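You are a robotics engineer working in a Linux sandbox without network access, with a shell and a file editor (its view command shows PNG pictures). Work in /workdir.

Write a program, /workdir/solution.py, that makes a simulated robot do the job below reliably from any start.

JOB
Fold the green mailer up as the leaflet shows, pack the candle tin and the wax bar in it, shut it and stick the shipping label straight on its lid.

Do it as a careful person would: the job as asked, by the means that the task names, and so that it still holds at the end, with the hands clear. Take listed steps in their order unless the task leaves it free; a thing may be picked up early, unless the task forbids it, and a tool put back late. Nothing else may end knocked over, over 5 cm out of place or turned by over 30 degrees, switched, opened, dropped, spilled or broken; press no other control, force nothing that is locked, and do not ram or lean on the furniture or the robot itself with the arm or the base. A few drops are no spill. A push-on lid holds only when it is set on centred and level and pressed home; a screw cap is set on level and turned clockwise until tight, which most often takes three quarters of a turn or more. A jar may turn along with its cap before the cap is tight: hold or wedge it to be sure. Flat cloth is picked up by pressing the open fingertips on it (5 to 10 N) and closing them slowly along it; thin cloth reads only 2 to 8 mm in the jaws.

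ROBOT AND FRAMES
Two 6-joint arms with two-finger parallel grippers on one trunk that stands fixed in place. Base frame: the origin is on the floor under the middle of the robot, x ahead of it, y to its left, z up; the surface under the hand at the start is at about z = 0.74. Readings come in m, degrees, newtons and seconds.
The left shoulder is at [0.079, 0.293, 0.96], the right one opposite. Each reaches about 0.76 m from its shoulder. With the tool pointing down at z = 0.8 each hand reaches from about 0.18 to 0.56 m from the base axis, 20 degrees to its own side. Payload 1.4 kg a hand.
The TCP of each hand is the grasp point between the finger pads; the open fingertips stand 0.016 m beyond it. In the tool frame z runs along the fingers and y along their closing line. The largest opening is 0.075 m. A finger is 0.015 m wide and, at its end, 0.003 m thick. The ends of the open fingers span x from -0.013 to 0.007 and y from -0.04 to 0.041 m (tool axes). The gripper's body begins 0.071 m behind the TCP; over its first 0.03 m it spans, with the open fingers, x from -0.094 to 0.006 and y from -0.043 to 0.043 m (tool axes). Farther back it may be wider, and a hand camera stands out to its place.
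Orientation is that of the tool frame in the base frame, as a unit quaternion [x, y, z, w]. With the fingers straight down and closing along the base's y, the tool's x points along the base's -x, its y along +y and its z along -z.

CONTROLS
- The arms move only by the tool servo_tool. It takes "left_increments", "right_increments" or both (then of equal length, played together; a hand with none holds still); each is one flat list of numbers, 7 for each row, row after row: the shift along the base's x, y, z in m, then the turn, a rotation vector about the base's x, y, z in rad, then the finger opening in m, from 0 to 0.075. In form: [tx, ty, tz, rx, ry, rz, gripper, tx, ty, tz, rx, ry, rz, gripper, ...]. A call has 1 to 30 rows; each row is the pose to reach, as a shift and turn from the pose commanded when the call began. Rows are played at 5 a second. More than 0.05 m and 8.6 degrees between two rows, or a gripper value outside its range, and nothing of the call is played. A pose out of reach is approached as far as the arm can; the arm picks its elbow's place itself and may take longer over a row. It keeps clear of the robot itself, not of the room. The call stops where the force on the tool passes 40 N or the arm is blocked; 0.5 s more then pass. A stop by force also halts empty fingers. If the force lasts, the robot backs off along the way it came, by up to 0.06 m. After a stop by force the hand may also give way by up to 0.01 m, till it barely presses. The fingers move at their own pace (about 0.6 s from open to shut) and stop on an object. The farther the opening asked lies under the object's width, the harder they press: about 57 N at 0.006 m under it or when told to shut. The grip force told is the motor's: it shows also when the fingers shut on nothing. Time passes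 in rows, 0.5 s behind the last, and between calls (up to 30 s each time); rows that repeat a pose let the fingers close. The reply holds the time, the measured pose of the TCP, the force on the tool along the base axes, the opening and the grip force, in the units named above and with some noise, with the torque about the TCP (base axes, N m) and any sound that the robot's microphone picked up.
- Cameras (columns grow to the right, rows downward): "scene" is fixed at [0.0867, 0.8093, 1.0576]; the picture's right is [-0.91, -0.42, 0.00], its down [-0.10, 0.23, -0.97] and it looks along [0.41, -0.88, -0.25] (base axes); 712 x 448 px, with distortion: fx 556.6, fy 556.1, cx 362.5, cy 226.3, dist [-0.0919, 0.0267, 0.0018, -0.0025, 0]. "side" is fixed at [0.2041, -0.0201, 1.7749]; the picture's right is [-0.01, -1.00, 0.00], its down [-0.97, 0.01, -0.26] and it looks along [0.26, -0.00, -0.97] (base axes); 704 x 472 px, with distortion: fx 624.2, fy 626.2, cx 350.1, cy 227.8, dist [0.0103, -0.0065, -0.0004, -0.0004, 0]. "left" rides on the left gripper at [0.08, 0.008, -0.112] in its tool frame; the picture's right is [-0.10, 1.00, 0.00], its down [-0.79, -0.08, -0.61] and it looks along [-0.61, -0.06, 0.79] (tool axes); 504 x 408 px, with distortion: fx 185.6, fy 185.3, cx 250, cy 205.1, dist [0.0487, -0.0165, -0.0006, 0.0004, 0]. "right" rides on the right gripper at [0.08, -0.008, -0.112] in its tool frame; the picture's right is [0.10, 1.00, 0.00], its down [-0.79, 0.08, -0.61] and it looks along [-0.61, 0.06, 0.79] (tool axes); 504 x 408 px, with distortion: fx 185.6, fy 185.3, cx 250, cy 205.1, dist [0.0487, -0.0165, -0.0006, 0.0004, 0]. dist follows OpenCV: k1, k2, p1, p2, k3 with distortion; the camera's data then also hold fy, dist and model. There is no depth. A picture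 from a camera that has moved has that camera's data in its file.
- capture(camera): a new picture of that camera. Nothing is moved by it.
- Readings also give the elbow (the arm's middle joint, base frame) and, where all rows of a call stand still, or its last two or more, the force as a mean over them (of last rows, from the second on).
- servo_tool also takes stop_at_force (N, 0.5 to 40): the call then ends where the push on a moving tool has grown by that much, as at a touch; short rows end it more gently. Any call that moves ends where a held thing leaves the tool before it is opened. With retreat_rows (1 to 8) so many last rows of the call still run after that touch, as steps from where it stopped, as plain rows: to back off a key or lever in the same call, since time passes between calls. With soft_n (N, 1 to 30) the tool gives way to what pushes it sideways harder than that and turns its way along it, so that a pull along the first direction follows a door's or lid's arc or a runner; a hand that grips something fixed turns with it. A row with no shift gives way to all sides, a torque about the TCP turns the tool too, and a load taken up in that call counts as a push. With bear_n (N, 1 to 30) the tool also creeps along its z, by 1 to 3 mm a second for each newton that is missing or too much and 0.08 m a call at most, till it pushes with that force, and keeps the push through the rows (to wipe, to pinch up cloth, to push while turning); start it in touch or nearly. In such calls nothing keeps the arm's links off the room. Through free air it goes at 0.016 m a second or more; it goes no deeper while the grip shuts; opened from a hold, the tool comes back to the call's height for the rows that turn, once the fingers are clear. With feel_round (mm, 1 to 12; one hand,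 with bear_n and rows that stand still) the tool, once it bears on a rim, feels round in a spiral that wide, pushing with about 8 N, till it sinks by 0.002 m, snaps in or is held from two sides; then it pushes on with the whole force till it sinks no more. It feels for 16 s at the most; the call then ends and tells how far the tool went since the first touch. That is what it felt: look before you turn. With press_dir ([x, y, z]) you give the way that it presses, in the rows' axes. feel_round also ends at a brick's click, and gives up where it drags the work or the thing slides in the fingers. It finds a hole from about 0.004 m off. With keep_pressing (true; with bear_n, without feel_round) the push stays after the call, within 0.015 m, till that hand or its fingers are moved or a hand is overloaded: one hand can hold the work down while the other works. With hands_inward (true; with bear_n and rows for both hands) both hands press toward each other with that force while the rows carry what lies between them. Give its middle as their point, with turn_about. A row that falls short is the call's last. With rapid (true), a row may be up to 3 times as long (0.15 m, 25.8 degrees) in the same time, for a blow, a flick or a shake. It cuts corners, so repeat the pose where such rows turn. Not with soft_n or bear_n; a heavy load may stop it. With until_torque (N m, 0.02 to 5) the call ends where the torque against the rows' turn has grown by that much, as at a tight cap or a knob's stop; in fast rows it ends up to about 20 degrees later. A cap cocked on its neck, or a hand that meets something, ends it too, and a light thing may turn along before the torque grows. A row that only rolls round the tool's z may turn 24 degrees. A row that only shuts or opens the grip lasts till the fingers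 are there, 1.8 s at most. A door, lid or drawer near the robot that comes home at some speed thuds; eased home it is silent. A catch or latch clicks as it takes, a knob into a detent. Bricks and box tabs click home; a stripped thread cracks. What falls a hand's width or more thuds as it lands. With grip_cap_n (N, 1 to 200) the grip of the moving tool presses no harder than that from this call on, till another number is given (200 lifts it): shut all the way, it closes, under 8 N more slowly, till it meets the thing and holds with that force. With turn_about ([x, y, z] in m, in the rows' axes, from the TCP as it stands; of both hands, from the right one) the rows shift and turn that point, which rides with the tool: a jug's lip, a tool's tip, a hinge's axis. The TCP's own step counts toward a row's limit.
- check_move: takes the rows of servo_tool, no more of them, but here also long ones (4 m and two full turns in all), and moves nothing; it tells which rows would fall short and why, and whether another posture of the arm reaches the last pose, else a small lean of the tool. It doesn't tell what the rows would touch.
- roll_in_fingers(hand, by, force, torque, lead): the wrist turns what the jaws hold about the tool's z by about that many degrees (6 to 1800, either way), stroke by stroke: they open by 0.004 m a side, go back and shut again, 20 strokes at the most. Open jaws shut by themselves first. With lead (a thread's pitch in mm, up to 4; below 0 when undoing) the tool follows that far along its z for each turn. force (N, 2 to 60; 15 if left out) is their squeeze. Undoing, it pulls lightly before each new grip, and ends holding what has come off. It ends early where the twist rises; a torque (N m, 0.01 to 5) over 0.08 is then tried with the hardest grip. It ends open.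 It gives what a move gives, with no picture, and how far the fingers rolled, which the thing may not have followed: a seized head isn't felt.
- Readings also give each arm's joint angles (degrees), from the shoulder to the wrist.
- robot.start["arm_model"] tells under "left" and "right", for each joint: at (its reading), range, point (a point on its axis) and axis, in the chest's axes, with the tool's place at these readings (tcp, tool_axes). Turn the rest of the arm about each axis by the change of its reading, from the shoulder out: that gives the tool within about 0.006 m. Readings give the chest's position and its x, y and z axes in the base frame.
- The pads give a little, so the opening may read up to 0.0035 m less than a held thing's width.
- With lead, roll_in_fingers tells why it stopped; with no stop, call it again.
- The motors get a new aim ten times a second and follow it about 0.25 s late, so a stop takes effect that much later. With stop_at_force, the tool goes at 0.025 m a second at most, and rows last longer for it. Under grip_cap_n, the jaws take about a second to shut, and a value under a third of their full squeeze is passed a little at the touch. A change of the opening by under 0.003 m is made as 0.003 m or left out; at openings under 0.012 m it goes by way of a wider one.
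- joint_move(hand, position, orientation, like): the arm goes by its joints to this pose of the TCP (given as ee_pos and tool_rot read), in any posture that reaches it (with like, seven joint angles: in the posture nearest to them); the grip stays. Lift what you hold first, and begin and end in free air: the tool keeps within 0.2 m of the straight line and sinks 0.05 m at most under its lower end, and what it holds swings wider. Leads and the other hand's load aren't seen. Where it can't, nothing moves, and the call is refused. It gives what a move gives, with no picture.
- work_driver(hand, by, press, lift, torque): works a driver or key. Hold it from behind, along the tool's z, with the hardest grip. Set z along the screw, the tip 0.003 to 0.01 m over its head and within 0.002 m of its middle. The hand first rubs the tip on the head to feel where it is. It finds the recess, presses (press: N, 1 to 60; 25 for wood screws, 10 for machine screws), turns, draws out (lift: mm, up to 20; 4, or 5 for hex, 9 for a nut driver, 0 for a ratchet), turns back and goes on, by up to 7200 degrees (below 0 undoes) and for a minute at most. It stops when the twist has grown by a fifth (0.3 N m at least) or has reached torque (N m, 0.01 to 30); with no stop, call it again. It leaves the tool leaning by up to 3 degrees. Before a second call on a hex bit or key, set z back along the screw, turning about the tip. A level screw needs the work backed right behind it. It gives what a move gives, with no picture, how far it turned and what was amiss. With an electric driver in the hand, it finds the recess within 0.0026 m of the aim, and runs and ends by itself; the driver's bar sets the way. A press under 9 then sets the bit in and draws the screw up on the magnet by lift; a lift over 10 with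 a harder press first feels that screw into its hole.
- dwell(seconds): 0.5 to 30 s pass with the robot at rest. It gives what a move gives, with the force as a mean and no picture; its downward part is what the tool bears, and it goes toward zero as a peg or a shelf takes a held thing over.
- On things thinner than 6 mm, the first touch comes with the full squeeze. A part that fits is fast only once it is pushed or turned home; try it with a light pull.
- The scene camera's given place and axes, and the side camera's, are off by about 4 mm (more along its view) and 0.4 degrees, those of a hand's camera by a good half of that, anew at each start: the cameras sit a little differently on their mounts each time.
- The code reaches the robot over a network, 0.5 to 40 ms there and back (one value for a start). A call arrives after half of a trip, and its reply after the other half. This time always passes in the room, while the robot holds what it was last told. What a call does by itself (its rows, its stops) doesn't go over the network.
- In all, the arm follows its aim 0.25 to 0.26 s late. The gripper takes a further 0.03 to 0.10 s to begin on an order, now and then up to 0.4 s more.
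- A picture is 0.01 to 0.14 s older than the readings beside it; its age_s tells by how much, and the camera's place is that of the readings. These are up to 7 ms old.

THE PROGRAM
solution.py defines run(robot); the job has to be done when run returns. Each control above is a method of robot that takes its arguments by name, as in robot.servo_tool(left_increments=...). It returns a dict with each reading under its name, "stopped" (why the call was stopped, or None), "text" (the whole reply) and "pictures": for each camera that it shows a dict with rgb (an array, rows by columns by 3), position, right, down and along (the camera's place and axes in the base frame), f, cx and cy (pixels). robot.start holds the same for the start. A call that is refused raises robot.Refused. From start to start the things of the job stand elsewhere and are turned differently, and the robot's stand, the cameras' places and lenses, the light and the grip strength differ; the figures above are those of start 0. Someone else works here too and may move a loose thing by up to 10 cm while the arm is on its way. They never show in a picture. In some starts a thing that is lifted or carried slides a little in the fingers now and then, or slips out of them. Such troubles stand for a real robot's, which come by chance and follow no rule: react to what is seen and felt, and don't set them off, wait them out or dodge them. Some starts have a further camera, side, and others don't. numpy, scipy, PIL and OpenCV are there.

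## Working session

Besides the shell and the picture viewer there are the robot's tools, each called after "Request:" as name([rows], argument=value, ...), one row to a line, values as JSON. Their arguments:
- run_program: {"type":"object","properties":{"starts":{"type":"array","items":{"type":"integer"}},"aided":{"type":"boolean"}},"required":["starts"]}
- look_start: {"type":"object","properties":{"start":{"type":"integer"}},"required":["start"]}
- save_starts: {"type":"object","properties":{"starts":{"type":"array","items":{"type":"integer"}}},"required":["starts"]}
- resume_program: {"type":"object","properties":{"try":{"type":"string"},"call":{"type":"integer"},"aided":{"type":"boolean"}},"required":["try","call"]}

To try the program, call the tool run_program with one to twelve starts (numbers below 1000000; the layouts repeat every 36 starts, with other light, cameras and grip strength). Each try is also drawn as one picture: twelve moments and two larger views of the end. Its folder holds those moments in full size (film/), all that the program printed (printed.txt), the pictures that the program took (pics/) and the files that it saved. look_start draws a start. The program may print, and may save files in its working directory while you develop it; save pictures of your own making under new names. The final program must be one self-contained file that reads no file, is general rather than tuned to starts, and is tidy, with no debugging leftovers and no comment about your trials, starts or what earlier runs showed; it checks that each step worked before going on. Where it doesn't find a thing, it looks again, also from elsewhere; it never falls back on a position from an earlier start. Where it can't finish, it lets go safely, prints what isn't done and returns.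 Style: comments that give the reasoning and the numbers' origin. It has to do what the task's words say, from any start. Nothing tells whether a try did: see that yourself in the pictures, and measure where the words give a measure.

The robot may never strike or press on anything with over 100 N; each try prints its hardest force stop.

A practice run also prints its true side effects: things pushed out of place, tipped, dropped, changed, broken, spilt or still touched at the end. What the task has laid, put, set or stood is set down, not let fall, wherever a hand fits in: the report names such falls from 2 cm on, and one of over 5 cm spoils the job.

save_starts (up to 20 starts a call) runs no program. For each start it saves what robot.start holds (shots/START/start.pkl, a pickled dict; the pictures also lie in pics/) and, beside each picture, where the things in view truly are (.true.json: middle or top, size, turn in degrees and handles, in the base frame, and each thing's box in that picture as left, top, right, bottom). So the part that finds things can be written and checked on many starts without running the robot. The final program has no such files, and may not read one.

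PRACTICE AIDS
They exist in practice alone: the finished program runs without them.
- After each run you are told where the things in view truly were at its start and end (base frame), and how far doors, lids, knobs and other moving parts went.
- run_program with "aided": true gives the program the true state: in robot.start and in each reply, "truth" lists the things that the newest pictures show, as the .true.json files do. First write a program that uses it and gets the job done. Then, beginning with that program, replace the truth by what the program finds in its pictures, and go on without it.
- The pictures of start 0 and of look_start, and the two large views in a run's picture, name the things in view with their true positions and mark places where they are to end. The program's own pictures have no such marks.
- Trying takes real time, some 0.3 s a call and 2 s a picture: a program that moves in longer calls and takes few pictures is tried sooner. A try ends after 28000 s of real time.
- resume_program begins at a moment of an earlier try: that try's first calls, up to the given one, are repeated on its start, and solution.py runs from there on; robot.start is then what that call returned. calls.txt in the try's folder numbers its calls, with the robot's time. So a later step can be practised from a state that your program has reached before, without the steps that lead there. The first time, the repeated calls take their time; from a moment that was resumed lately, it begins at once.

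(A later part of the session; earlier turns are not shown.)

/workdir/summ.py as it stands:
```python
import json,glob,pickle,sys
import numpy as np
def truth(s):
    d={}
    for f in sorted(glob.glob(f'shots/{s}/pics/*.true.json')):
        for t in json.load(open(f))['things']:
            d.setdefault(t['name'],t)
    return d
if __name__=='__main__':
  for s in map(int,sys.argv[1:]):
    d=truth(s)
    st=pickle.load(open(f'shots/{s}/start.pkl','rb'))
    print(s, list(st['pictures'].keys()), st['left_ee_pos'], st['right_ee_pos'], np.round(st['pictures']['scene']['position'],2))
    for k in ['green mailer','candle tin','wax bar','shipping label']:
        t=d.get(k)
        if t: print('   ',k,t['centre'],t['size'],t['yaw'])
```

View /workdir/v/m1.png

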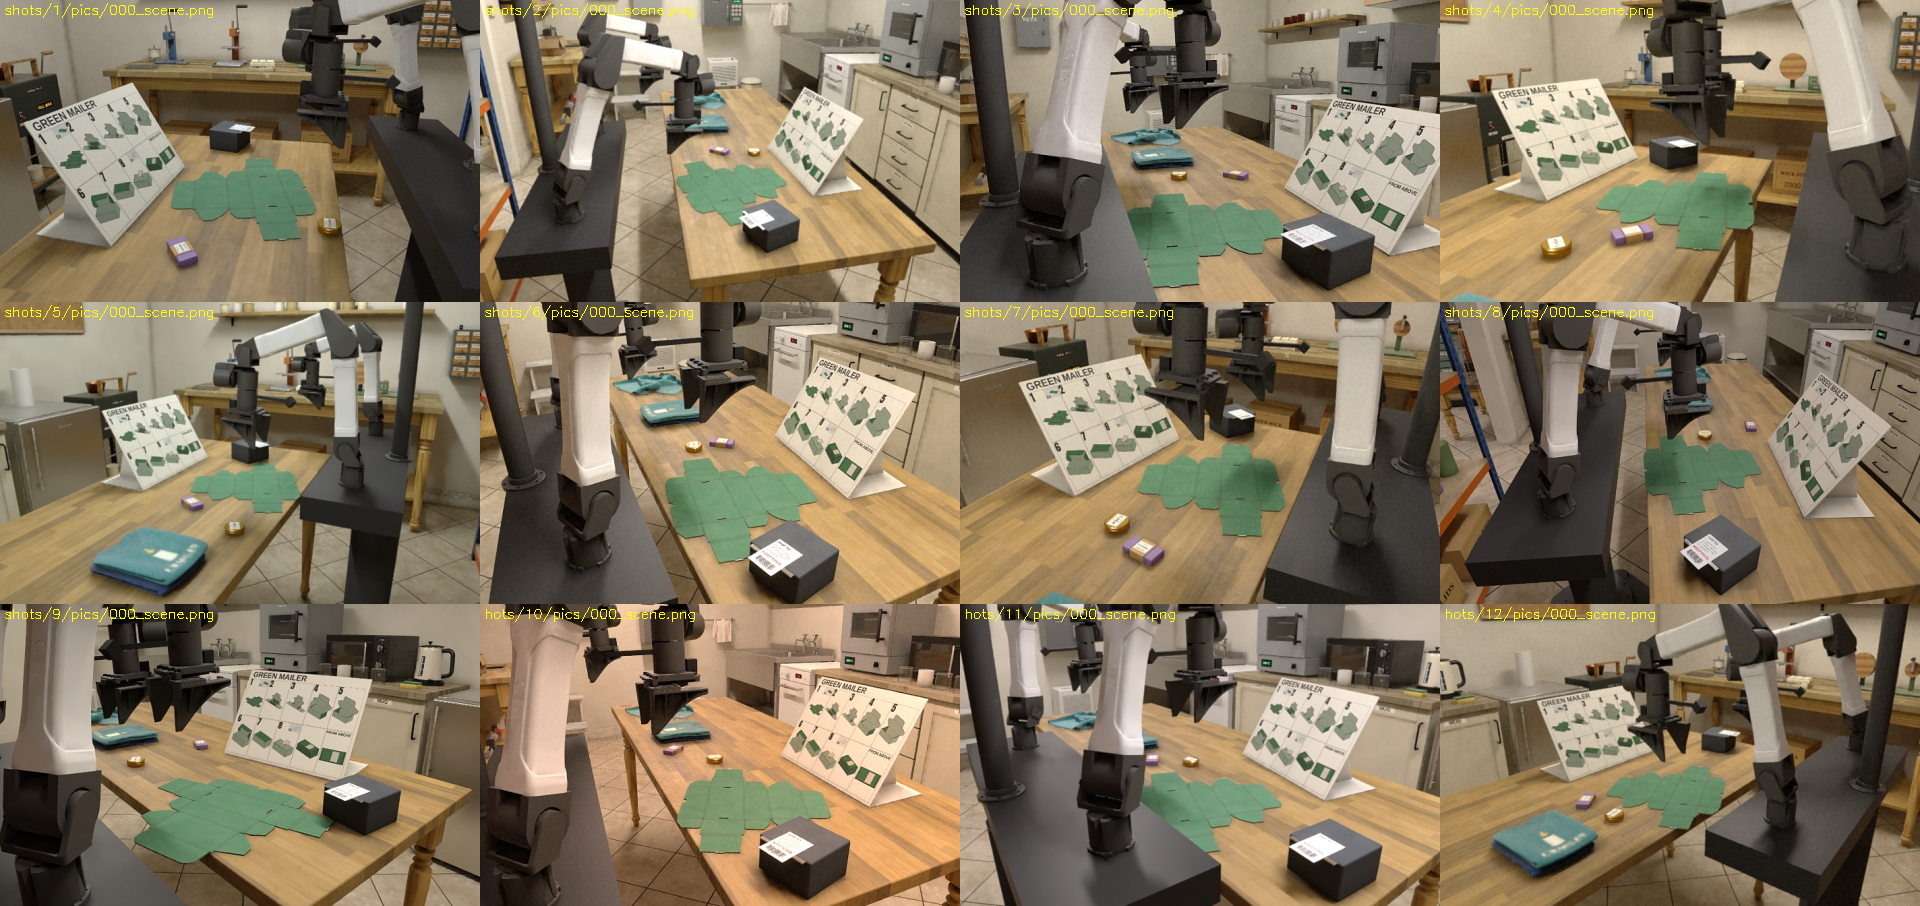

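View /workdir/v/m2.png

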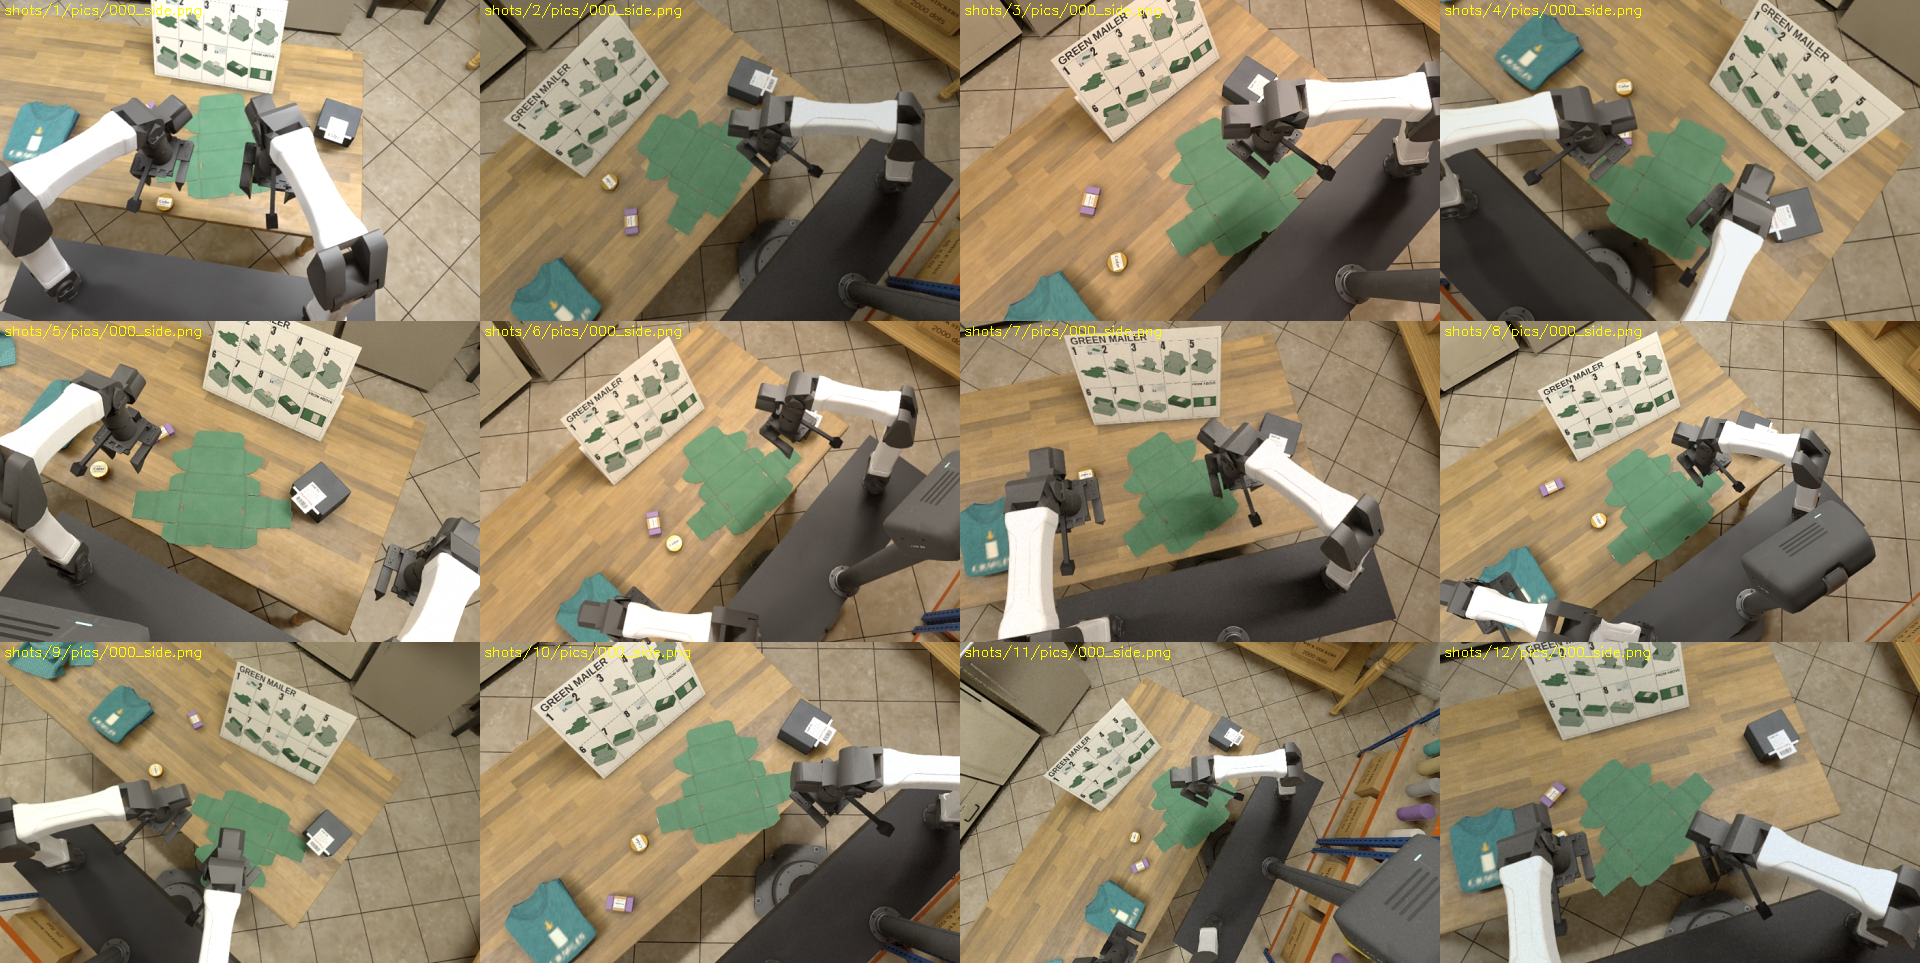

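Request:
save_starts(starts=[20,21,22,23,24,25,26,27,28,29,30,31,32,33,34,35])

```text
shots/20: start.pkl, pics/000_scene.true.json, pics/000_right.true.json, pics/000_left.true.json, pics/000_side.true.json
shots/21: start.pkl, pics/000_scene.true.json, pics/000_right.true.json, pics/000_left.true.json, pics/000_side.true.json
shots/22: start.pkl, pics/000_scene.true.json, pics/000_right.true.json, pics/000_left.true.json, pics/000_side.true.json
shots/23: start.pkl, pics/000_scene.true.json, pics/000_right.true.json, pics/000_left.true.json, pics/000_side.true.json
shots/24: start.pkl, pics/000_scene.true.json, pics/000_right.true.json, pics/000_left.true.json, pics/000_side.true.json
shots/25: start.pkl, pics/000_scene.true.json, pics/000_right.true.json, pics/000_left.true.json, pics/000_side.true.json
shots/26: start.pkl, pics/000_scene.true.json, pics/000_right.true.json, pics/000_left.true.json, pics/000_side.true.json
shots/27: start.pkl, pics/000_scene.true.json, pics/000_right.true.json, pics/000_left.true.json, pics/000_side.true.json
shots/28: start.pkl, pics/000_scene.true.json, pics/000_right.true.json, pics/000_left.true.json, pics/000_side.true.json
shots/29: start.pkl, pics/000_scene.true.json, pics/000_right.true.json, pics/000_left.true.json, pics/000_side.true.json
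shots/30: start.pkl, pics/000_scene.true.json, pics/000_right.true.json, pics/000_left.true.json, pics/000_side.true.json
shots/31: start.pkl, pics/000_scene.true.json, pics/000_right.true.json, pics/000_left.true.json, pics/000_side.true.json
shots/32: start.pkl, pics/000_scene.true.json, pics/000_right.true.json, pics/000_left.true.json, pics/000_side.true.json
shots/33: start.pkl, pics/000_scene.true.json, pics/000_right.true.json, pics/000_left.true.json, pics/000_side.true.json
shots/34: start.pkl, pics/000_scene.true.json, pics/000_right.true.json, pics/000_left.true.json, pics/000_side.true.json
shots/35: start.pkl, pics/000_scene.true.json, pics/000_right.true.json, pics/000_left.true.json, pics/000_side.true.json
```

```bash
cd /workdir; python3 - <<'E'
from summ import *
for s in range(36):
    d=truth(s)
    def g(k):
        t=d.get(k)
        return (t['centre'][:2],t['yaw']) if t else None
    print(s,g('green mailer'),g('candle tin'),g('wax bar'),g('shipping label'),g('label feeder'))
seen=set()
for s in range(36):
    d=truth(s)
    for k in ['green mailer back wall','green mailer left lid wing','green mailer right lid wing','green mailer lid','green mailer tuck flap','label feeder']:
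        if k in d and k not in seen:
            seen.add(k); print(s,d[k], d['green mailer'])
E
python3 - <<'E'
import cv2
im=cv2.imread('/workdir/shots/3/pics/000_scene.png'); print(im.shape)
cv2.imwrite('/workdir/v/a.png',cv2.resize(im[120:390,470:],None,fx=4,fy=4,interpolation=cv2.INTER_CUBIC))
im=cv2.imread('/workdir/shots/7/pics/000_side.png'); print(im.shape)
cv2.imwrite('/workdir/v/b.png',cv2.resize(im[0:160,140:400],None,fx=5,fy=5,interpolation=cv2.INTER_CUBIC))
E
```

```text
0 ([0.432, -0.019], -91.0) ([0.351, 0.291], -88.0) ([0.488, 0.309], -94.0) ([0.538, -0.319], -87.0) None
1 ([0.48, -0.019], -75.0) ([0.321, 0.145], -89.0) ([0.619, 0.284], -50.0) ([0.607, -0.335], -103.0) None
2 ([0.474, -0.016], -78.0) ([0.685, 0.241], -6.0) ([0.546, 0.28], 140.0) ([0.536, -0.326], -71.0) None
3 ([0.276, 0.021], -102.0) ([0.39, 0.376], 152.0) ([0.567, 0.325], -54.0) ([0.455, -0.239], -81.0) None
4 ([0.385, -0.056], -77.0) ([0.568, 0.266], -43.0) ([0.467, 0.167], -134.0) ([0.548, -0.305], -124.0) None
5 ([0.376, 0.122], -66.0) ([0.327, 0.472], -60.0) ([0.517, 0.379], -30.0) ([0.504, -0.11], -114.0) ([0.544, -0.128], -114.0)
6 ([0.364, -0.062], -99.0) ([0.416, 0.229], -107.0) ([0.512, 0.225], -37.0) ([0.354, -0.375], -75.0) ([0.396, -0.364], -75.0)
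7 ([0.348, 0.037], -67.0) ([0.512, 0.335], 91.0) ([0.416, 0.38], 172.0) ([0.453, -0.261], -122.0) None
8 ([0.342, 0.017], -88.0) ([0.459, 0.214], 176.0) ([0.654, 0.278], 80.0) ([0.354, -0.405], -58.0) None
9 ([0.513, -0.048], 105.0) ([0.45, 0.362], -122.0) ([0.709, 0.394], -113.0) ([0.62, -0.273], -96.0) None
10 ([0.471, 0.072], -116.0) ([0.552, 0.358], -9.0) ([0.454, 0.507], 42.0) ([0.445, -0.259], -74.0) ([0.487, -0.247], -74.0)
11 ([0.336, -0.042], -111.0) ([0.528, 0.185], -75.0) ([0.439, 0.279], -125.0) ([0.362, -0.444], -94.0) None
12 ([0.451, 0.124], -62.0) ([0.506, 0.386], -77.0) ([0.643, 0.379], -54.0) ([0.578, -0.313], -80.0) None
13 ([0.488, 0.045], 118.0) ([0.682, 0.336], -88.0) ([0.571, 0.271], -94.0) ([0.596, -0.249], -70.0) None
14 ([0.367, -0.05], -109.0) ([0.378, 0.3], -79.0) ([0.522, 0.187], 23.0) ([0.486, -0.299], -98.0) None
15 ([0.336, -0.006], -78.0) ([0.315, 0.319], 108.0) ([0.437, 0.314], -19.0) ([0.477, -0.394], -105.0) None
16 ([0.478, -0.036], -62.0) ([0.428, 0.285], 74.0) ([0.482, 0.201], 0.0) ([0.641, -0.398], -82.0) None
17 ([0.376, -0.084], -63.0) ([0.363, 0.27], -69.0) ([0.452, 0.159], -151.0) ([0.505, -0.394], -62.0) None
18 ([0.521, -0.042], 128.0) ([0.46, 0.294], 82.0) ([0.667, 0.323], 159.0) ([0.584, -0.333], -108.0) None
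19 ([0.296, -0.057], -94.0) ([0.448, 0.355], -129.0) ([0.308, 0.245], -166.0) ([0.37, -0.384], -101.0) None
20 ([0.415, 0.004], -95.0) ([0.532, 0.243], -123.0) ([0.627, 0.405], 169.0) ([0.454, -0.318], -105.0) None
21 ([0.461, 0.065], -73.0) ([0.657, 0.315], -79.0) ([0.569, 0.405], -70.0) ([0.628, -0.242], -96.0) None
22 ([0.482, -0.071], 57.0) ([0.447, 0.192], 47.0) ([0.591, 0.188], -18.0) ([0.586, -0.436], -83.0) None
23 ([0.484, 0.115], -99.0) ([0.687, 0.344], 28.0) ([0.41, 0.361], -93.0) ([0.438, -0.342], -76.0) None
24 ([0.322, 0.174], -92.0) ([0.456, 0.513], 176.0) ([0.54, 0.401], 84.0) ([0.477, -0.217], -61.0) None
25 ([0.415, -0.06], -67.0) ([0.518, 0.258], 145.0) ([0.414, 0.225], 4.0) ([0.578, -0.348], -69.0) None
26 ([0.326, 0.017], -88.0) ([0.334, 0.46], 85.0) ([0.411, 0.292], -117.0) ([0.444, -0.267], -67.0) None
27 ([0.461, 0.063], -101.0) ([0.617, 0.277], 67.0) ([0.476, 0.412], -109.0) ([0.573, -0.211], -86.0) None
28 ([0.408, -0.121], -86.0) ([0.355, 0.308], -101.0) ([0.644, 0.167], -142.0) ([0.564, -0.4], -80.0) None
29 ([0.378, -0.041], -112.0) ([0.387, 0.238], 162.0) ([0.492, 0.373], -102.0) ([0.52, -0.3], -106.0) None
30 ([0.389, 0.172], -75.0) ([0.37, 0.452], -86.0) ([0.523, 0.415], -90.0) ([0.534, -0.181], -91.0) None
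31 ([0.394, -0.1], -102.0) ([0.453, 0.238], -31.0) ([0.627, 0.271], -130.0) ([0.531, -0.342], -79.0) None
32 ([0.462, 0.082], -122.0) ([0.432, 0.306], 17.0) ([0.681, 0.177], -147.0) ([0.61, -0.201], -87.0) None
33 ([0.457, 0.121], -80.0) ([0.531, 0.355], -22.0) ([0.404, 0.436], 110.0) ([0.568, -0.283], -100.0) None
34 ([0.416, 0.168], -85.0) ([0.455, 0.467], -94.0) ([0.591, 0.387], -117.0) ([0.571, -0.237], -88.0) None
35 ([0.426, -0.141], -95.0) ([0.451, 0.144], 176.0) ([0.645, 0.107], -23.0) ([0.602, -0.388], -101.0) None
1 {'name': 'green mailer back wall', 'centre': [0.556, 0.001, 0.741], 'moves': 'turns', 'axis': [0.26, -0.97, 0.0], 'pivot': [0.525, -0.007, 0.741], 'now': -0.0, 'shut_open': [90.0, 0.0], 'box': [208, 210, 264, 243]} {'name': 'green mailer', 'centre': [0.48, -0.019, 0.741], 'size': [0.186, 0.093, 0.003], 'yaw': -75.0, 'tilt': 0, 'foot_top_z': [0.74, 0.743], 'box': [162, 175, 255, 223]}
3 {'name': 'green mailer right lid wing', 'centre': [0.403, -0.114, 0.741], 'handles': [[0.406, -0.139, 0.741]], 'moves': 'turns', 'axis': [-0.98, 0.22, 0.0], 'pivot': [0.407, -0.092, 0.741], 'now': 0.0, 'shut_open': [90.0, 0.0]} {'name': 'green mailer', 'centre': [0.276, 0.021, 0.741], 'size': [0.186, 0.093, 0.003], 'yaw': -102.0, 'tilt': 0, 'foot_top_z': [0.74, 0.743]}
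3 {'name': 'green mailer lid', 'centre': [0.427, -0.012, 0.741], 'moves': 'turns', 'axis': [-0.22, -0.98, 0.0], 'pivot': [0.383, -0.002, 0.741], 'now': -0.0, 'shut_open': [90.0, 0.0], 'box': [-15, 181, 24, 215]} {'name': 'green mailer', 'centre': [0.276, 0.021, 0.741], 'size': [0.186, 0.093, 0.003], 'yaw': -102.0, 'tilt': 0, 'foot_top_z': [0.74, 0.743]}
5 {'name': 'green mailer left lid wing', 'centre': [0.475, 0.279, 0.741], 'handles': [[0.473, 0.304, 0.741]], 'moves': 'turns', 'axis': [0.92, 0.4, 0.0], 'pivot': [0.483, 0.258, 0.741], 'now': 0.0, 'shut_open': [90.0, 0.0], 'box': [224, 181, 261, 209]} {'name': 'green mailer', 'centre': [0.376, 0.122, 0.741], 'size': [0.186, 0.093, 0.003], 'yaw': -66.0, 'tilt': 0, 'foot_top_z': [0.74, 0.743], 'box': [96, 106, 208, 197]}
5 {'name': 'green mailer tuck flap', 'centre': [0.584, 0.213, 0.741], 'handles': [[0.603, 0.221, 0.741]], 'moves': 'turns', 'axis': [0.4, -0.92, 0.0], 'pivot': [0.558, 0.201, 0.741], 'now': -0.0, 'shut_open': [90.0, 0.0], 'box': [207, 212, 253, 243]} {'name': 'green mailer', 'centre': [0.376, 0.122, 0.741], 'size': [0.186, 0.093, 0.003], 'yaw': -66.0, 'tilt': 0, 'foot_top_z': [0.74, 0.743], 'box': [96, 106, 208, 197]}
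5 {'name': 'label feeder', 'centre': [0.544, -0.128, 0.777], 'size': [0.12, 0.118, 0.075], 'yaw': -114.0, 'tilt': 0, 'foot_top_z': [0.74, 0.815], 'box': [28, 212, 119, 271]} {'name': 'green mailer', 'centre': [0.376, 0.122, 0.741], 'size': [0.186, 0.093, 0.003], 'yaw': -66.0, 'tilt': 0, 'foot_top_z': [0.74, 0.743], 'box': [96, 106, 208, 197]}
(448, 712, 3)
(472, 704, 3)
```

View /workdir/v/a.png

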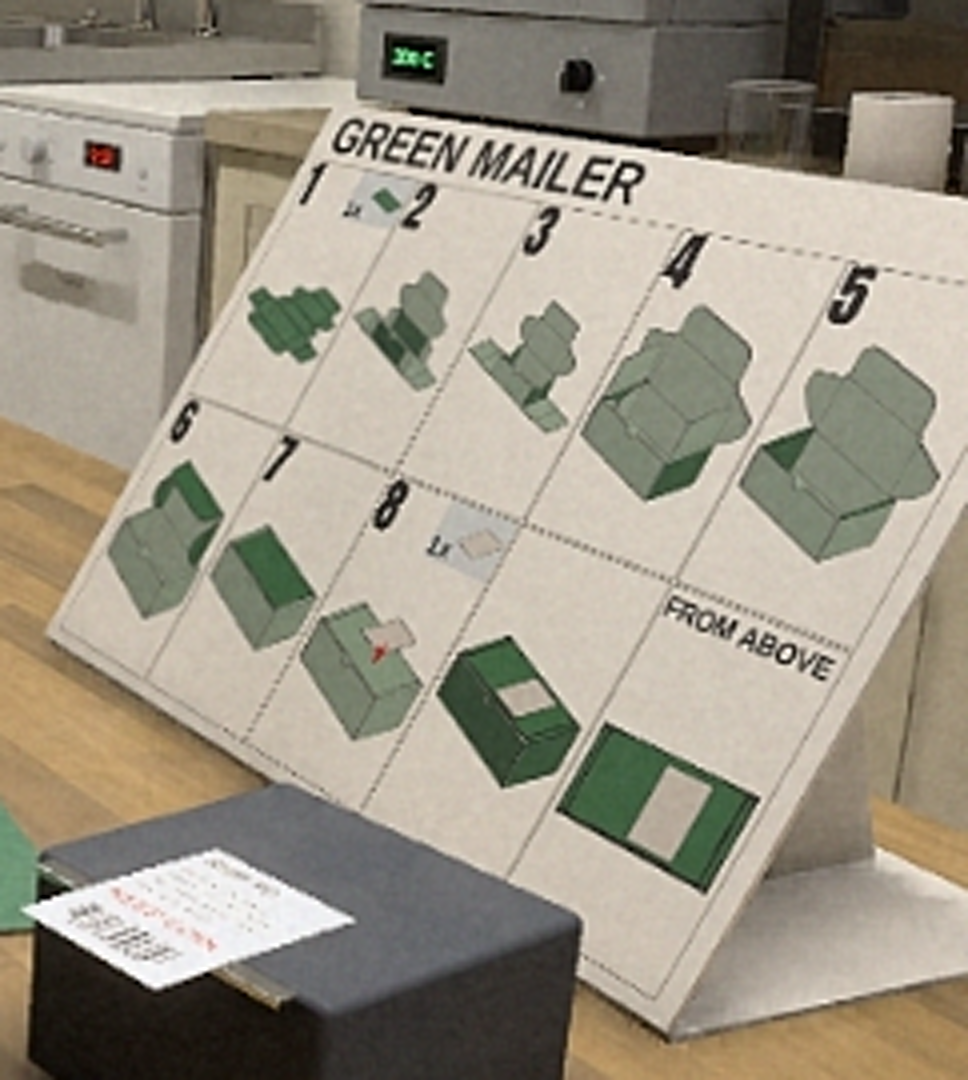

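View /workdir/v/b.png

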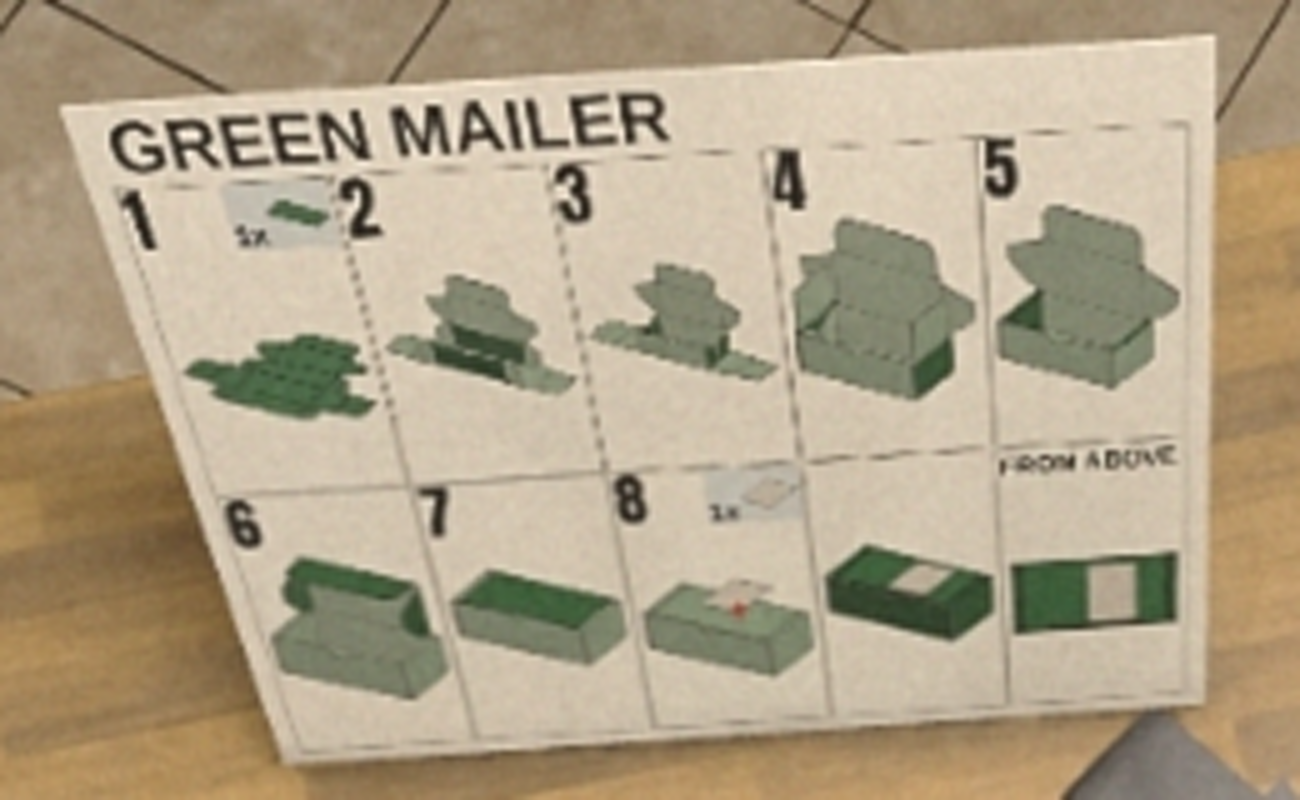

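```bash
cd /workdir; cat > solution.py <<'E'
import numpy as np, time, os, sys
def run(robot):
    print(os.getcwd(), os.listdir('.'), sys.version, os.cpu_count())
    print([a for a in dir(robot) if not a.startswith('_')])
    print(robot.start.keys())
    print(robot.start.get('truth'))
    t=time.time()
    rows=[]
    for i in range(1,9): rows+= [0,0.025*i,0,0,0,0,0.075]
    rr=[]
    for i in range(1,9): rr+= [0,-0.025*i,0,0,0,0,0.075]
    r=robot.servo_tool(left_increments=rows,right_increments=rr)
    print(time.time()-t, r['text'], list(r['pictures']), r.keys())
    t=time.time()
    r=robot.capture(camera='side')
    print(time.time()-t, r['text'], list(r['pictures']), r.keys())
    print(r.get('truth'))
    r=robot.capture(camera='scene')
    r=robot.check_move(left_increments=[0.3,0,0,0,0,0,0.075,0.5,0,0,0,0,0,0.075])
    print(r)
    r=robot.dwell(seconds=1)
    print(r)
E
```

```text
(no output)
```

Request:
run_program(starts=[0], aided=true)

```text
start 0: the program ran to its end; ended at 4 s after 5 calls; force stops 0; side effects: none; picture: runs/003_start0/film.png
truly, at the start (base frame, m): green mailer middle [0.432, -0.019, 0.741], turned -91.0 degrees; candle tin middle [0.351, 0.291, 0.75], turned -88.0 degrees; green mailer inside top [0.436, -0.02, 0.743], turned -91.0 degrees; wax bar middle [0.488, 0.309, 0.749], turned -94.0 degrees; shipping label middle [0.538, -0.319, 0.815], turned -87.0 degrees; green mailer right front ear middle [0.354, -0.128, 0.741], turned to -0.0 degrees (shut 90.0, open 0.0); green mailer front wall middle [0.354, -0.018, 0.741], turned to 0.0 degrees (shut 90.0, open 0.0); green mailer left inner wall middle [0.435, 0.174, 0.741], turned to -0.0 degrees (shut 90.0, open 0.0); green mailer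 left front ear middle [0.358, 0.092, 0.741], turned to -0.0 degrees (shut 90.0, open 0.0); green mailer left wall top middle [0.435, 0.14, 0.741], turned to -0.0 degrees (shut 90.0, open 0.0); green mailer left outer wall middle [0.434, 0.106, 0.741], turned to -0.0 degrees (shut 90.0, open 0.0); green mailer right outer wall middle [0.43, -0.144, 0.741], turned to -0.0 degrees (shut 90.0, open 0.0); green mailer right wall top middle [0.43, -0.179, 0.741], turned to -0.0 degrees (shut 90.0, open 0.0); green mailer right inner wall middle [0.429, -0.213, 0.741], turned to -0.0 degrees (shut 90.0, open 0.0); green mailer left back ear middle [0.51, 0.089, 0.741], turned to 0.0 degrees (shut 90.0, open 0.0); green mailer right back ear middle [0.507, -0.131, 0.741], turned to 0.0 degrees (shut 90.0, open 0.0)
truly, at the end (base frame, m): green mailer middle [0.432, -0.019, 0.741], turned -91.0 degrees; candle tin middle [0.351, 0.291, 0.75], turned -88.0 degrees; green mailer inside top [0.436, -0.02, 0.743], turned -91.0 degrees; wax bar middle [0.488, 0.309, 0.749], turned -94.0 degrees; shipping label middle [0.538, -0.319, 0.815], turned -87.0 degrees; green mailer right inner wall middle [0.429, -0.213, 0.741], turned to -0.0 degrees (shut 90.0, open 0.0); folded teal t-shirt middle [0.442, 0.535, 0.771], turned -89.0 degrees; green mailer right wall top middle [0.43, -0.179, 0.741], turned to -0.0 degrees (shut 90.0, open 0.0); green mailer right front ear middle [0.354, -0.128, 0.741], turned to -0.0 degrees (shut 90.0, open 0.0); folded blue t-shirt middle [0.445, 0.54, 0.75], turned -91.0 degrees; green mailer right outer wall middle [0.43, -0.144, 0.741], turned to -0.0 degrees (shut 90.0, open 0.0); green mailer left inner wall middle [0.435, 0.174, 0.741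], turned to -0.0 degrees (shut 90.0, open 0.0); label feeder middle [0.582, -0.317, 0.777], turned -87.0 degrees; green mailer right back ear middle [0.507, -0.131, 0.741], turned to 0.0 degrees (shut 90.0, open 0.0); green mailer left wall top middle [0.435, 0.14, 0.741], turned to -0.0 degrees (shut 90.0, open 0.0); green mailer front wall middle [0.354, -0.018, 0.741], turned to 0.0 degrees (shut 90.0, open 0.0)
truly, parts that move: green mailer right front ear turns from 90 (shut) to 0 (open) degrees: -0 at the start, -0 to -0 on the way, -0 at the end; green mailer front wall turns from 90 (shut) to 0 (open) degrees: 0 at the start, 0 to 0 on the way, 0 at the end; green mailer left inner wall turns from 90 (shut) to 0 (open) degrees: -0 at the start, -0 to -0 on the way, -0 at the end; green mailer left front ear turns from 90 (shut) to 0 (open) degrees: -0 at the start, -0 to -0 on the way, -0 at the end; green mailer left wall top turns from 90 (shut) to 0 (open) degrees: -0 at the start, -0 to -0 on the way, -0 at the end; green mailer left outer wall turns from 90 (shut) to 0 (open) degrees: -0 at the start, -0 to -0 on the way, -0 at the end; green mailer right outer wall turns from 90 (shut) to 0 (open) degrees: -0 at the start, -0 to -0 on the way, -0 at the end; green mailer right wall top turns from 90 (shut) to 0 (open) degrees: -0 at the start, -0 to -0 on the way, -0 at the end
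r inside', 'top': [0.436, -0.02, 0.743], 'size': [0.142, 0.066], 'yaw': -91.0}, {'name': 'wax bar', 'centre': [0.488, 0.309, 0.749], 'size': [0.076, 0.04, 0.018], 'yaw': -94.0, 'tilt': 0, 'foot_top_z': [0.74, 0.758]}, {'name': 'shipping label', 'centre': [0.538, -0.319, 0.815], 'size': [0.056, 0.078, 0.0], 'yaw': -87.0, 'tilt': 0, 'foot_top_z': [0.815, 0.816]}, {'name': 'green mailer right inner wall', 'centre': [0.429, -0.213, 0.741], 'handles': [[0.429, -0.237, 0.741]], 'moves': 'turns', 'axis': [-1.0, 0.02, 0.0], 'pivot': [0.429, -0.183, 0.741], 'now': -0.0, 'shut_open': [90.0, 0.0]}, {'name': 'folded teal t-shirt', 'centre': [0.442, 0.535, 0.771], 'size': [0.189, 0.229, 0.021], 'yaw': -89.0, 'tilt': 0, 'foot_top_z': [0.758, 0.783]}, {'name': 'green mailer right wall top', 'centre': [0.43, -0.179, 0.741], 'moves': 'turns', 'axis': [-1.0, 0.02, 0.0], 'pivot': [0.43, -0.176, 0.741], 'now': -0.0, 'shut_open': [90.0, 0.0]}, {'name': 'green mailer right front ear', 'centre': [0.354, -0.128, 0.741], 'handles': [[0.357, -0.143, 0.741]], 'moves': 'turns', 'axis': [-1.0, 0.02, 0.0], 'pivot': [0.352, -0.108, 0.741], 'now': -0.0, 'shut_open': [90.0, 0.0]}, {'name': 'folded blue t-shirt', 'centre': [0.445, 0.54, 0.75], 'size': [0.189, 0.229, 0.021], 'yaw': -91.0, 'tilt': 0, 'foot_top_z': [0.738, 0.762]}, {'name': 'green mailer right outer wall', 'centre': [0.43, -0.144, 0.741], 'moves': 'turns', 'axis': [-1.0, 0.02, 0.0], 'pivot': [0.431, -0.113, 0.741], 'now': -0.0, 'shut_open': [90.0, 0.0]}, {'name': 'green mailer left inner wall', 'centre': [0.435, 0.174, 0.741], 'handles': [[0.436, 0.198, 0.741]], 'moves': 'turns', 'axis': [1.0, -0.02, 0.0], 'pivot': [0.435, 0.144, 0.741], 'now': -0.0, 'shut_open': [90.0, 0.0]}, {'name': 'label feeder', 'centre': [0.582, -0.317, 0.777], 'size':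 [0.12, 0.118, 0.075], 'yaw': -87.0, 'tilt': 0, 'foot_top_z': [0.74, 0.815]}, {'name': 'green mailer right back ear', 'centre': [0.507, -0.131, 0.741], 'handles': [[0.503, -0.145, 0.741]], 'moves': 'turns', 'axis': [-1.0, 0.02, 0.0], 'pivot': [0.509, -0.111, 0.741], 'now': 0.0, 'shut_open': [90.0, 0.0]}, {'name': 'green mailer left wall top', 'centre': [0.435, 0.14, 0.741], 'moves': 'turns', 'axis': [1.0, -0.02, 0.0], 'pivot': [0.435, 0.137, 0.741], 'now': -0.0, 'shut_open': [90.0, 0.0]}, {'name': 'green mailer front wall', 'centre': [0.354, -0.018, 0.741], 'moves': 'turns', 'axis': [0.02, 1.0, 0.0], 'pivot': [0.386, -0.019, 0.741], 'now': 0.0, 'shut_open': [90.0, 0.0]}], 'pictures': {}}
```

```bash
cd /workdir; ls -R runs | head -60; cut -c1-900 runs/003_start0/printed.txt | head -120 | grep -v "^\[{" | cut -c1-700; cat runs/003_start0/calls.txt | cut -c1-300
```

```text
runs:
003_start0

runs/003_start0:
calls.txt
film
film.png
pics
printed.txt
solution.py

runs/003_start0/film:
00_0s.png
01_0s.png
02_0s.png
03_2s.png
04_2s.png
05_2s.png
06_2s.png
07_2s.png
08_2s.png
09_4s.png
10_4s.png
11_4s.png

runs/003_start0/pics:
000_left.json
000_left.png
000_right.json
000_right.png
000_scene.json
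000_scene.png
000_side.json
000_side.png
002_side.json
002_side.png
003_scene.json
003_scene.png
/workdir/runs/003_start0 ['.link', 'solution.py', 'printed.txt', 'pics'] 3.13.15 (main, Aug  5 2026, 12:25:43) [GCC 15.3.0] 2
['Refused', 'start']
dict_keys(['stopped', 'text', 'time', 'left_ee_pos', 'left_tool_rot', 'left_force', 'left_torque', 'left_finger_gap', 'left_grip_force', 'left_joint angles', 'left_elbow', 'right_ee_pos', 'right_tool_rot', 'right_force', 'right_torque', 'right_finger_gap', 'right_grip_force', 'right_joint angles', 'right_elbow', 'chest position', 'chest axes', 'truth', 'pictures', 'arm_model'])
1.223846435546875 time: 2.1
left_ee_pos: [0.3518, 0.3819, 0.9563]
left_tool_rot: [-0.005, 1.0, 0.005, 0.006]
left_force: [-4.1, -1.3, -1.6]
left_torque: [0.03, 0.01, 0.07]
left_finger_gap: 0.075
left_grip_force: 0.1
left_joint angles: [-13.5, 15.6, 0.0, 92.1, 71.5, 90.5, -12.9]
left_elbow: [0.148, 0.3211, 1.214]
right_ee_pos: [0.3224, -0.2942, 0.9558]
right_tool_rot: [0.006, 1.0, -0.003, 0.0]
right_force: [3.2, 0.0, 0.8]
right_torque: [-0.02, 0.02, -0.07]
right_finger_gap: 0.075
right_grip_force: 0.1
right_joint angles: [1.2, 7.7, 0.0, 101.9, 70.4, 90.4, 1.9]
right_elbow: [0.1151, -0.2992, 1.2219]
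left joints allow a turn about the tool's z of: [100.0, -140.0]
right joints allow a turn about the tool's z of: [120.0, -120.0]
chest position: [-0.0, -0.0001, 0.9599]
chest axes: [[1.0, 0.0, 0.0], [0.0, 1.0, 0.0], [0.0, 0.0, 1.0]] [] dict_keys(['stopped', 'text', 'time', 'left_ee_pos', 'left_tool_rot', 'left_force', 'left_torque', 'left_finger_gap', 'left_grip_force', 'left_joint angles', 'left_elbow', 'right_ee_pos', 'right_tool_rot', 'right_force', 'right_torque', 'right_finger_gap', 'right_grip_force', 'right_joint angles', 'right_elbow', "left joints allow a turn about the tool's z of", "right joints allow a turn about the tool's z of", 'chest position', 'chest axes', 'truth', 'pictures'])
0.5230457782745361 taken ['side'] dict_keys(['stopped', 'text', 'taken', 'truth', 'pictures'])
{'stopped': None, 'text': 'left hand would fall short: row 1, 2 (row 1: joint 4 at its end (1 is at the shoulder); short by 0.183 m and 0.0 degrees; no clear posture reaches the last pose from here)', 'left hand would fall short': 'row 1, 2 (row 1: joint 4 at its end (1 is at the shoulder); short by 0.183 m and 0.0 degrees; no clear posture reaches the last pose from here)', 'truth': [{'name': 'green mailer', 'centre': [0.432, -0.019, 0.741], 'size': [0.186, 0.093, 0.003], 'yaw': -91.0, 'tilt': 0, 'foot_top_z': [0.74, 0.743]}, {'name': 'candle tin', 'centre': [0.351, 0.291, 0.75], 'size': [0.054, 0.054, 0.02], 'yaw': -88.0, 'tilt': 0, 'foot_top_z': [0.74, 0.76]}, {'name': 'green mailer insid
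{'stopped': None, 'text': 'time: 3.7\nleft_ee_pos: [0.3523, 0.3824, 0.9566]\nleft_tool_rot: [0.0, 1.0, 0.005, 0.006]\nleft_force: [-4.4, -1.2, -1.5]\nleft_mean force: [-4.04, -1.11, -1.54]\nleft_torque: [0.02, -0.05, 0.06]\nleft_finger_gap: 0.075\nleft_grip_force: 0.1\nleft_joint angles: [-13.6, 15.6, 0.0, 92.0, 71.5, 90.4, -13.6]\nleft_elbow: [0.1489, 0.321, 1.2139]\nright_ee_pos: [0.3225, -0.2946, 0.9558]\nright_tool_rot: [-0.001, 1.0, -0.003, 0.0]\nright_force: [3.9, 0.8, 0.5]\nright_mean force: [3.35, 0.11, 0.46]\nright_torque: [-0.05, 0.02, -0.01]\nright_finger_gap: 0.075\nright_grip_force: 0.1\nright_joint angles: [1.1, 7.7, 0.0, 101.9, 70.4, 90.3, 1.0]\nright_elbow: [0.1151, -0.2992, 
1 2.1 s servo_tool
2 2.2 s capture
3 2.2 s capture
4 2.2 s check_move
5 3.7 s dwell
```

View /workdir/runs/003_start0/film.png

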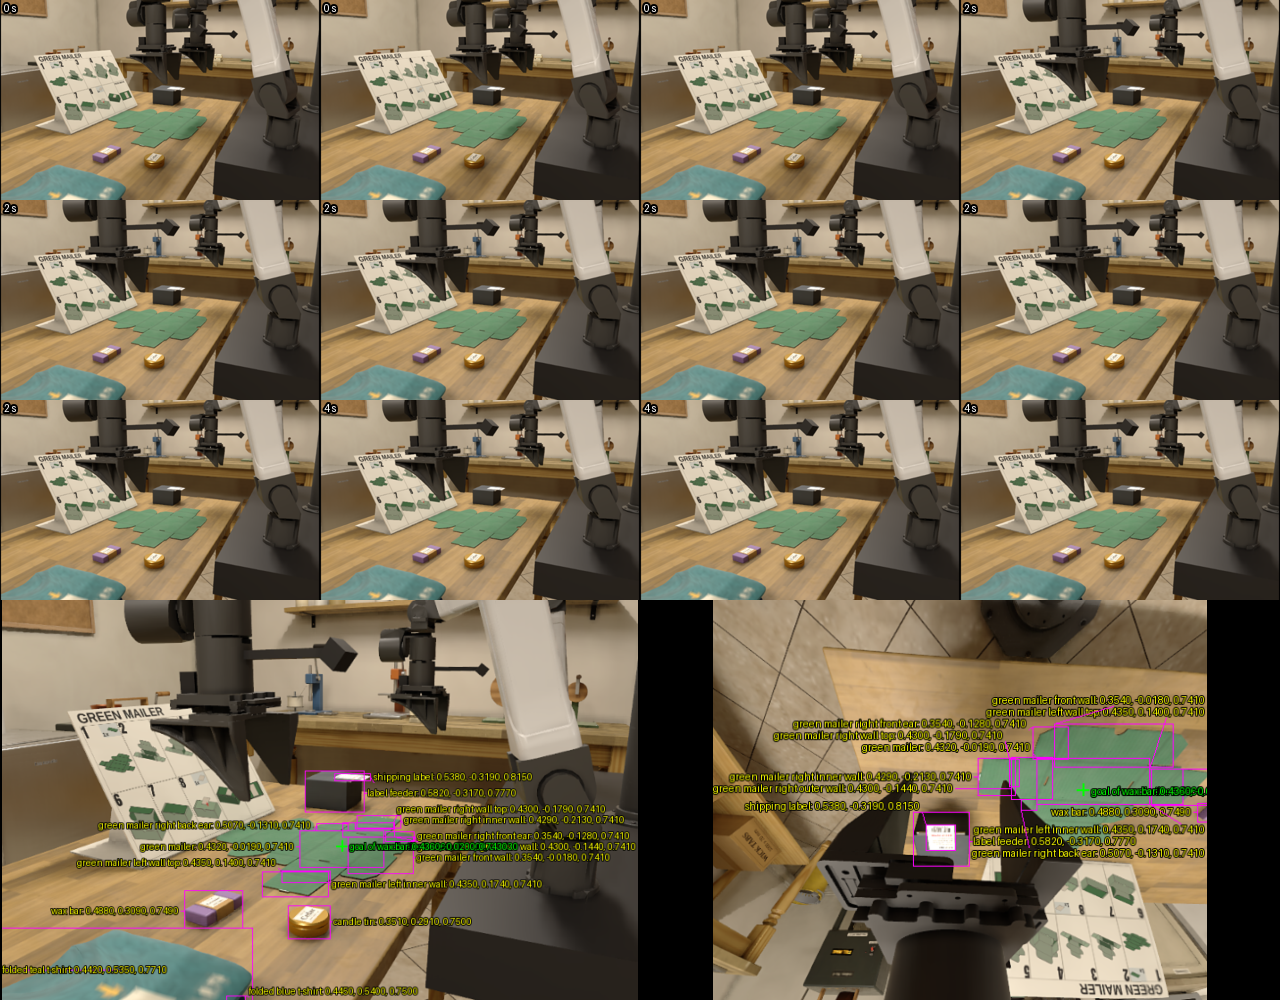

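```bash
cd /workdir; cat > geo.py <<'E'
import json,cv2,numpy as np
from scipy.spatial.transform import Rotation as Rot
def load(p):
    c=json.load(open(p+'.json')); c['rgb']=cv2.imread(p+'.png')[:,:,::-1].copy(); return c
def camR(c):
    R=np.array([c['right'],c['down'],c['along']],float).T
    U,_,V=np.linalg.svd(R); return U@V
def proj(c,P,R=None,t=None):
    R=camR(c) if R is None else R; t=np.array(c['position']) if t is None else t
    X=(np.asarray(P,float)-t)@R
    x=X[...,0]/X[...,2]; y=X[...,1]/X[...,2]
    k1,k2,p1,p2,k3=c['dist']; r2=x*x+y*y; k=1+r2*(k1+r2*(k2+r2*k3))
    return np.stack([c['f']*(x*k+2*p1*x*y+p2*(r2+2*x*x))+c['cx'], c['fy']*(y*k+p1*(r2+2*y*y)+2*p2*x*y)+c['cy']],-1)
def rect(c,cx,cy,yaw,z=0.743,u=(-0.13,0.28),v=(-0.26,0.26),res=0.0004):
    U,V=np.meshgrid(np.arange(u[1],u[0],-res),np.arange(v[1],v[0],-res),indexing='ij')
    a=np.radians(yaw)
    P=np.stack([cx+U*np.cos(a)-V*np.sin(a),cy+U*np.sin(a)+V*np.cos(a),np.full_like(U,z)],-1)
    q=proj(c,P).astype(np.float32)
    return cv2.remap(c['rgb'],q[...,0],q[...,1],cv2.INTER_CUBIC)
E
python3 - <<'E'
from geo import *
c=load('runs/003_start0/pics/002_side')
im=rect(c,0.432,-0.019,-1)
im=np.ascontiguousarray(im[:,:,::-1])
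for u in np.arange(-0.12,0.28,0.02):
    y=int((0.28-u)/0.0004); cv2.line(im,(0,y),(12,y),(0,0,255),1); cv2.putText(im,'%d'%round(u*1000),(14,y+4),0,0.4,(0,0,0),1)
for v in np.arange(-0.24,0.26,0.02):
    x=int((0.26-v)/0.0004); cv2.line(im,(x,0),(x,12),(0,0,255),1); cv2.putText(im,'%d'%round(v*1000),(x-10,24),0,0.4,(0,0,0),1)
cv2.imwrite('v/a.png',im)
E
```

```text
(no output)
```

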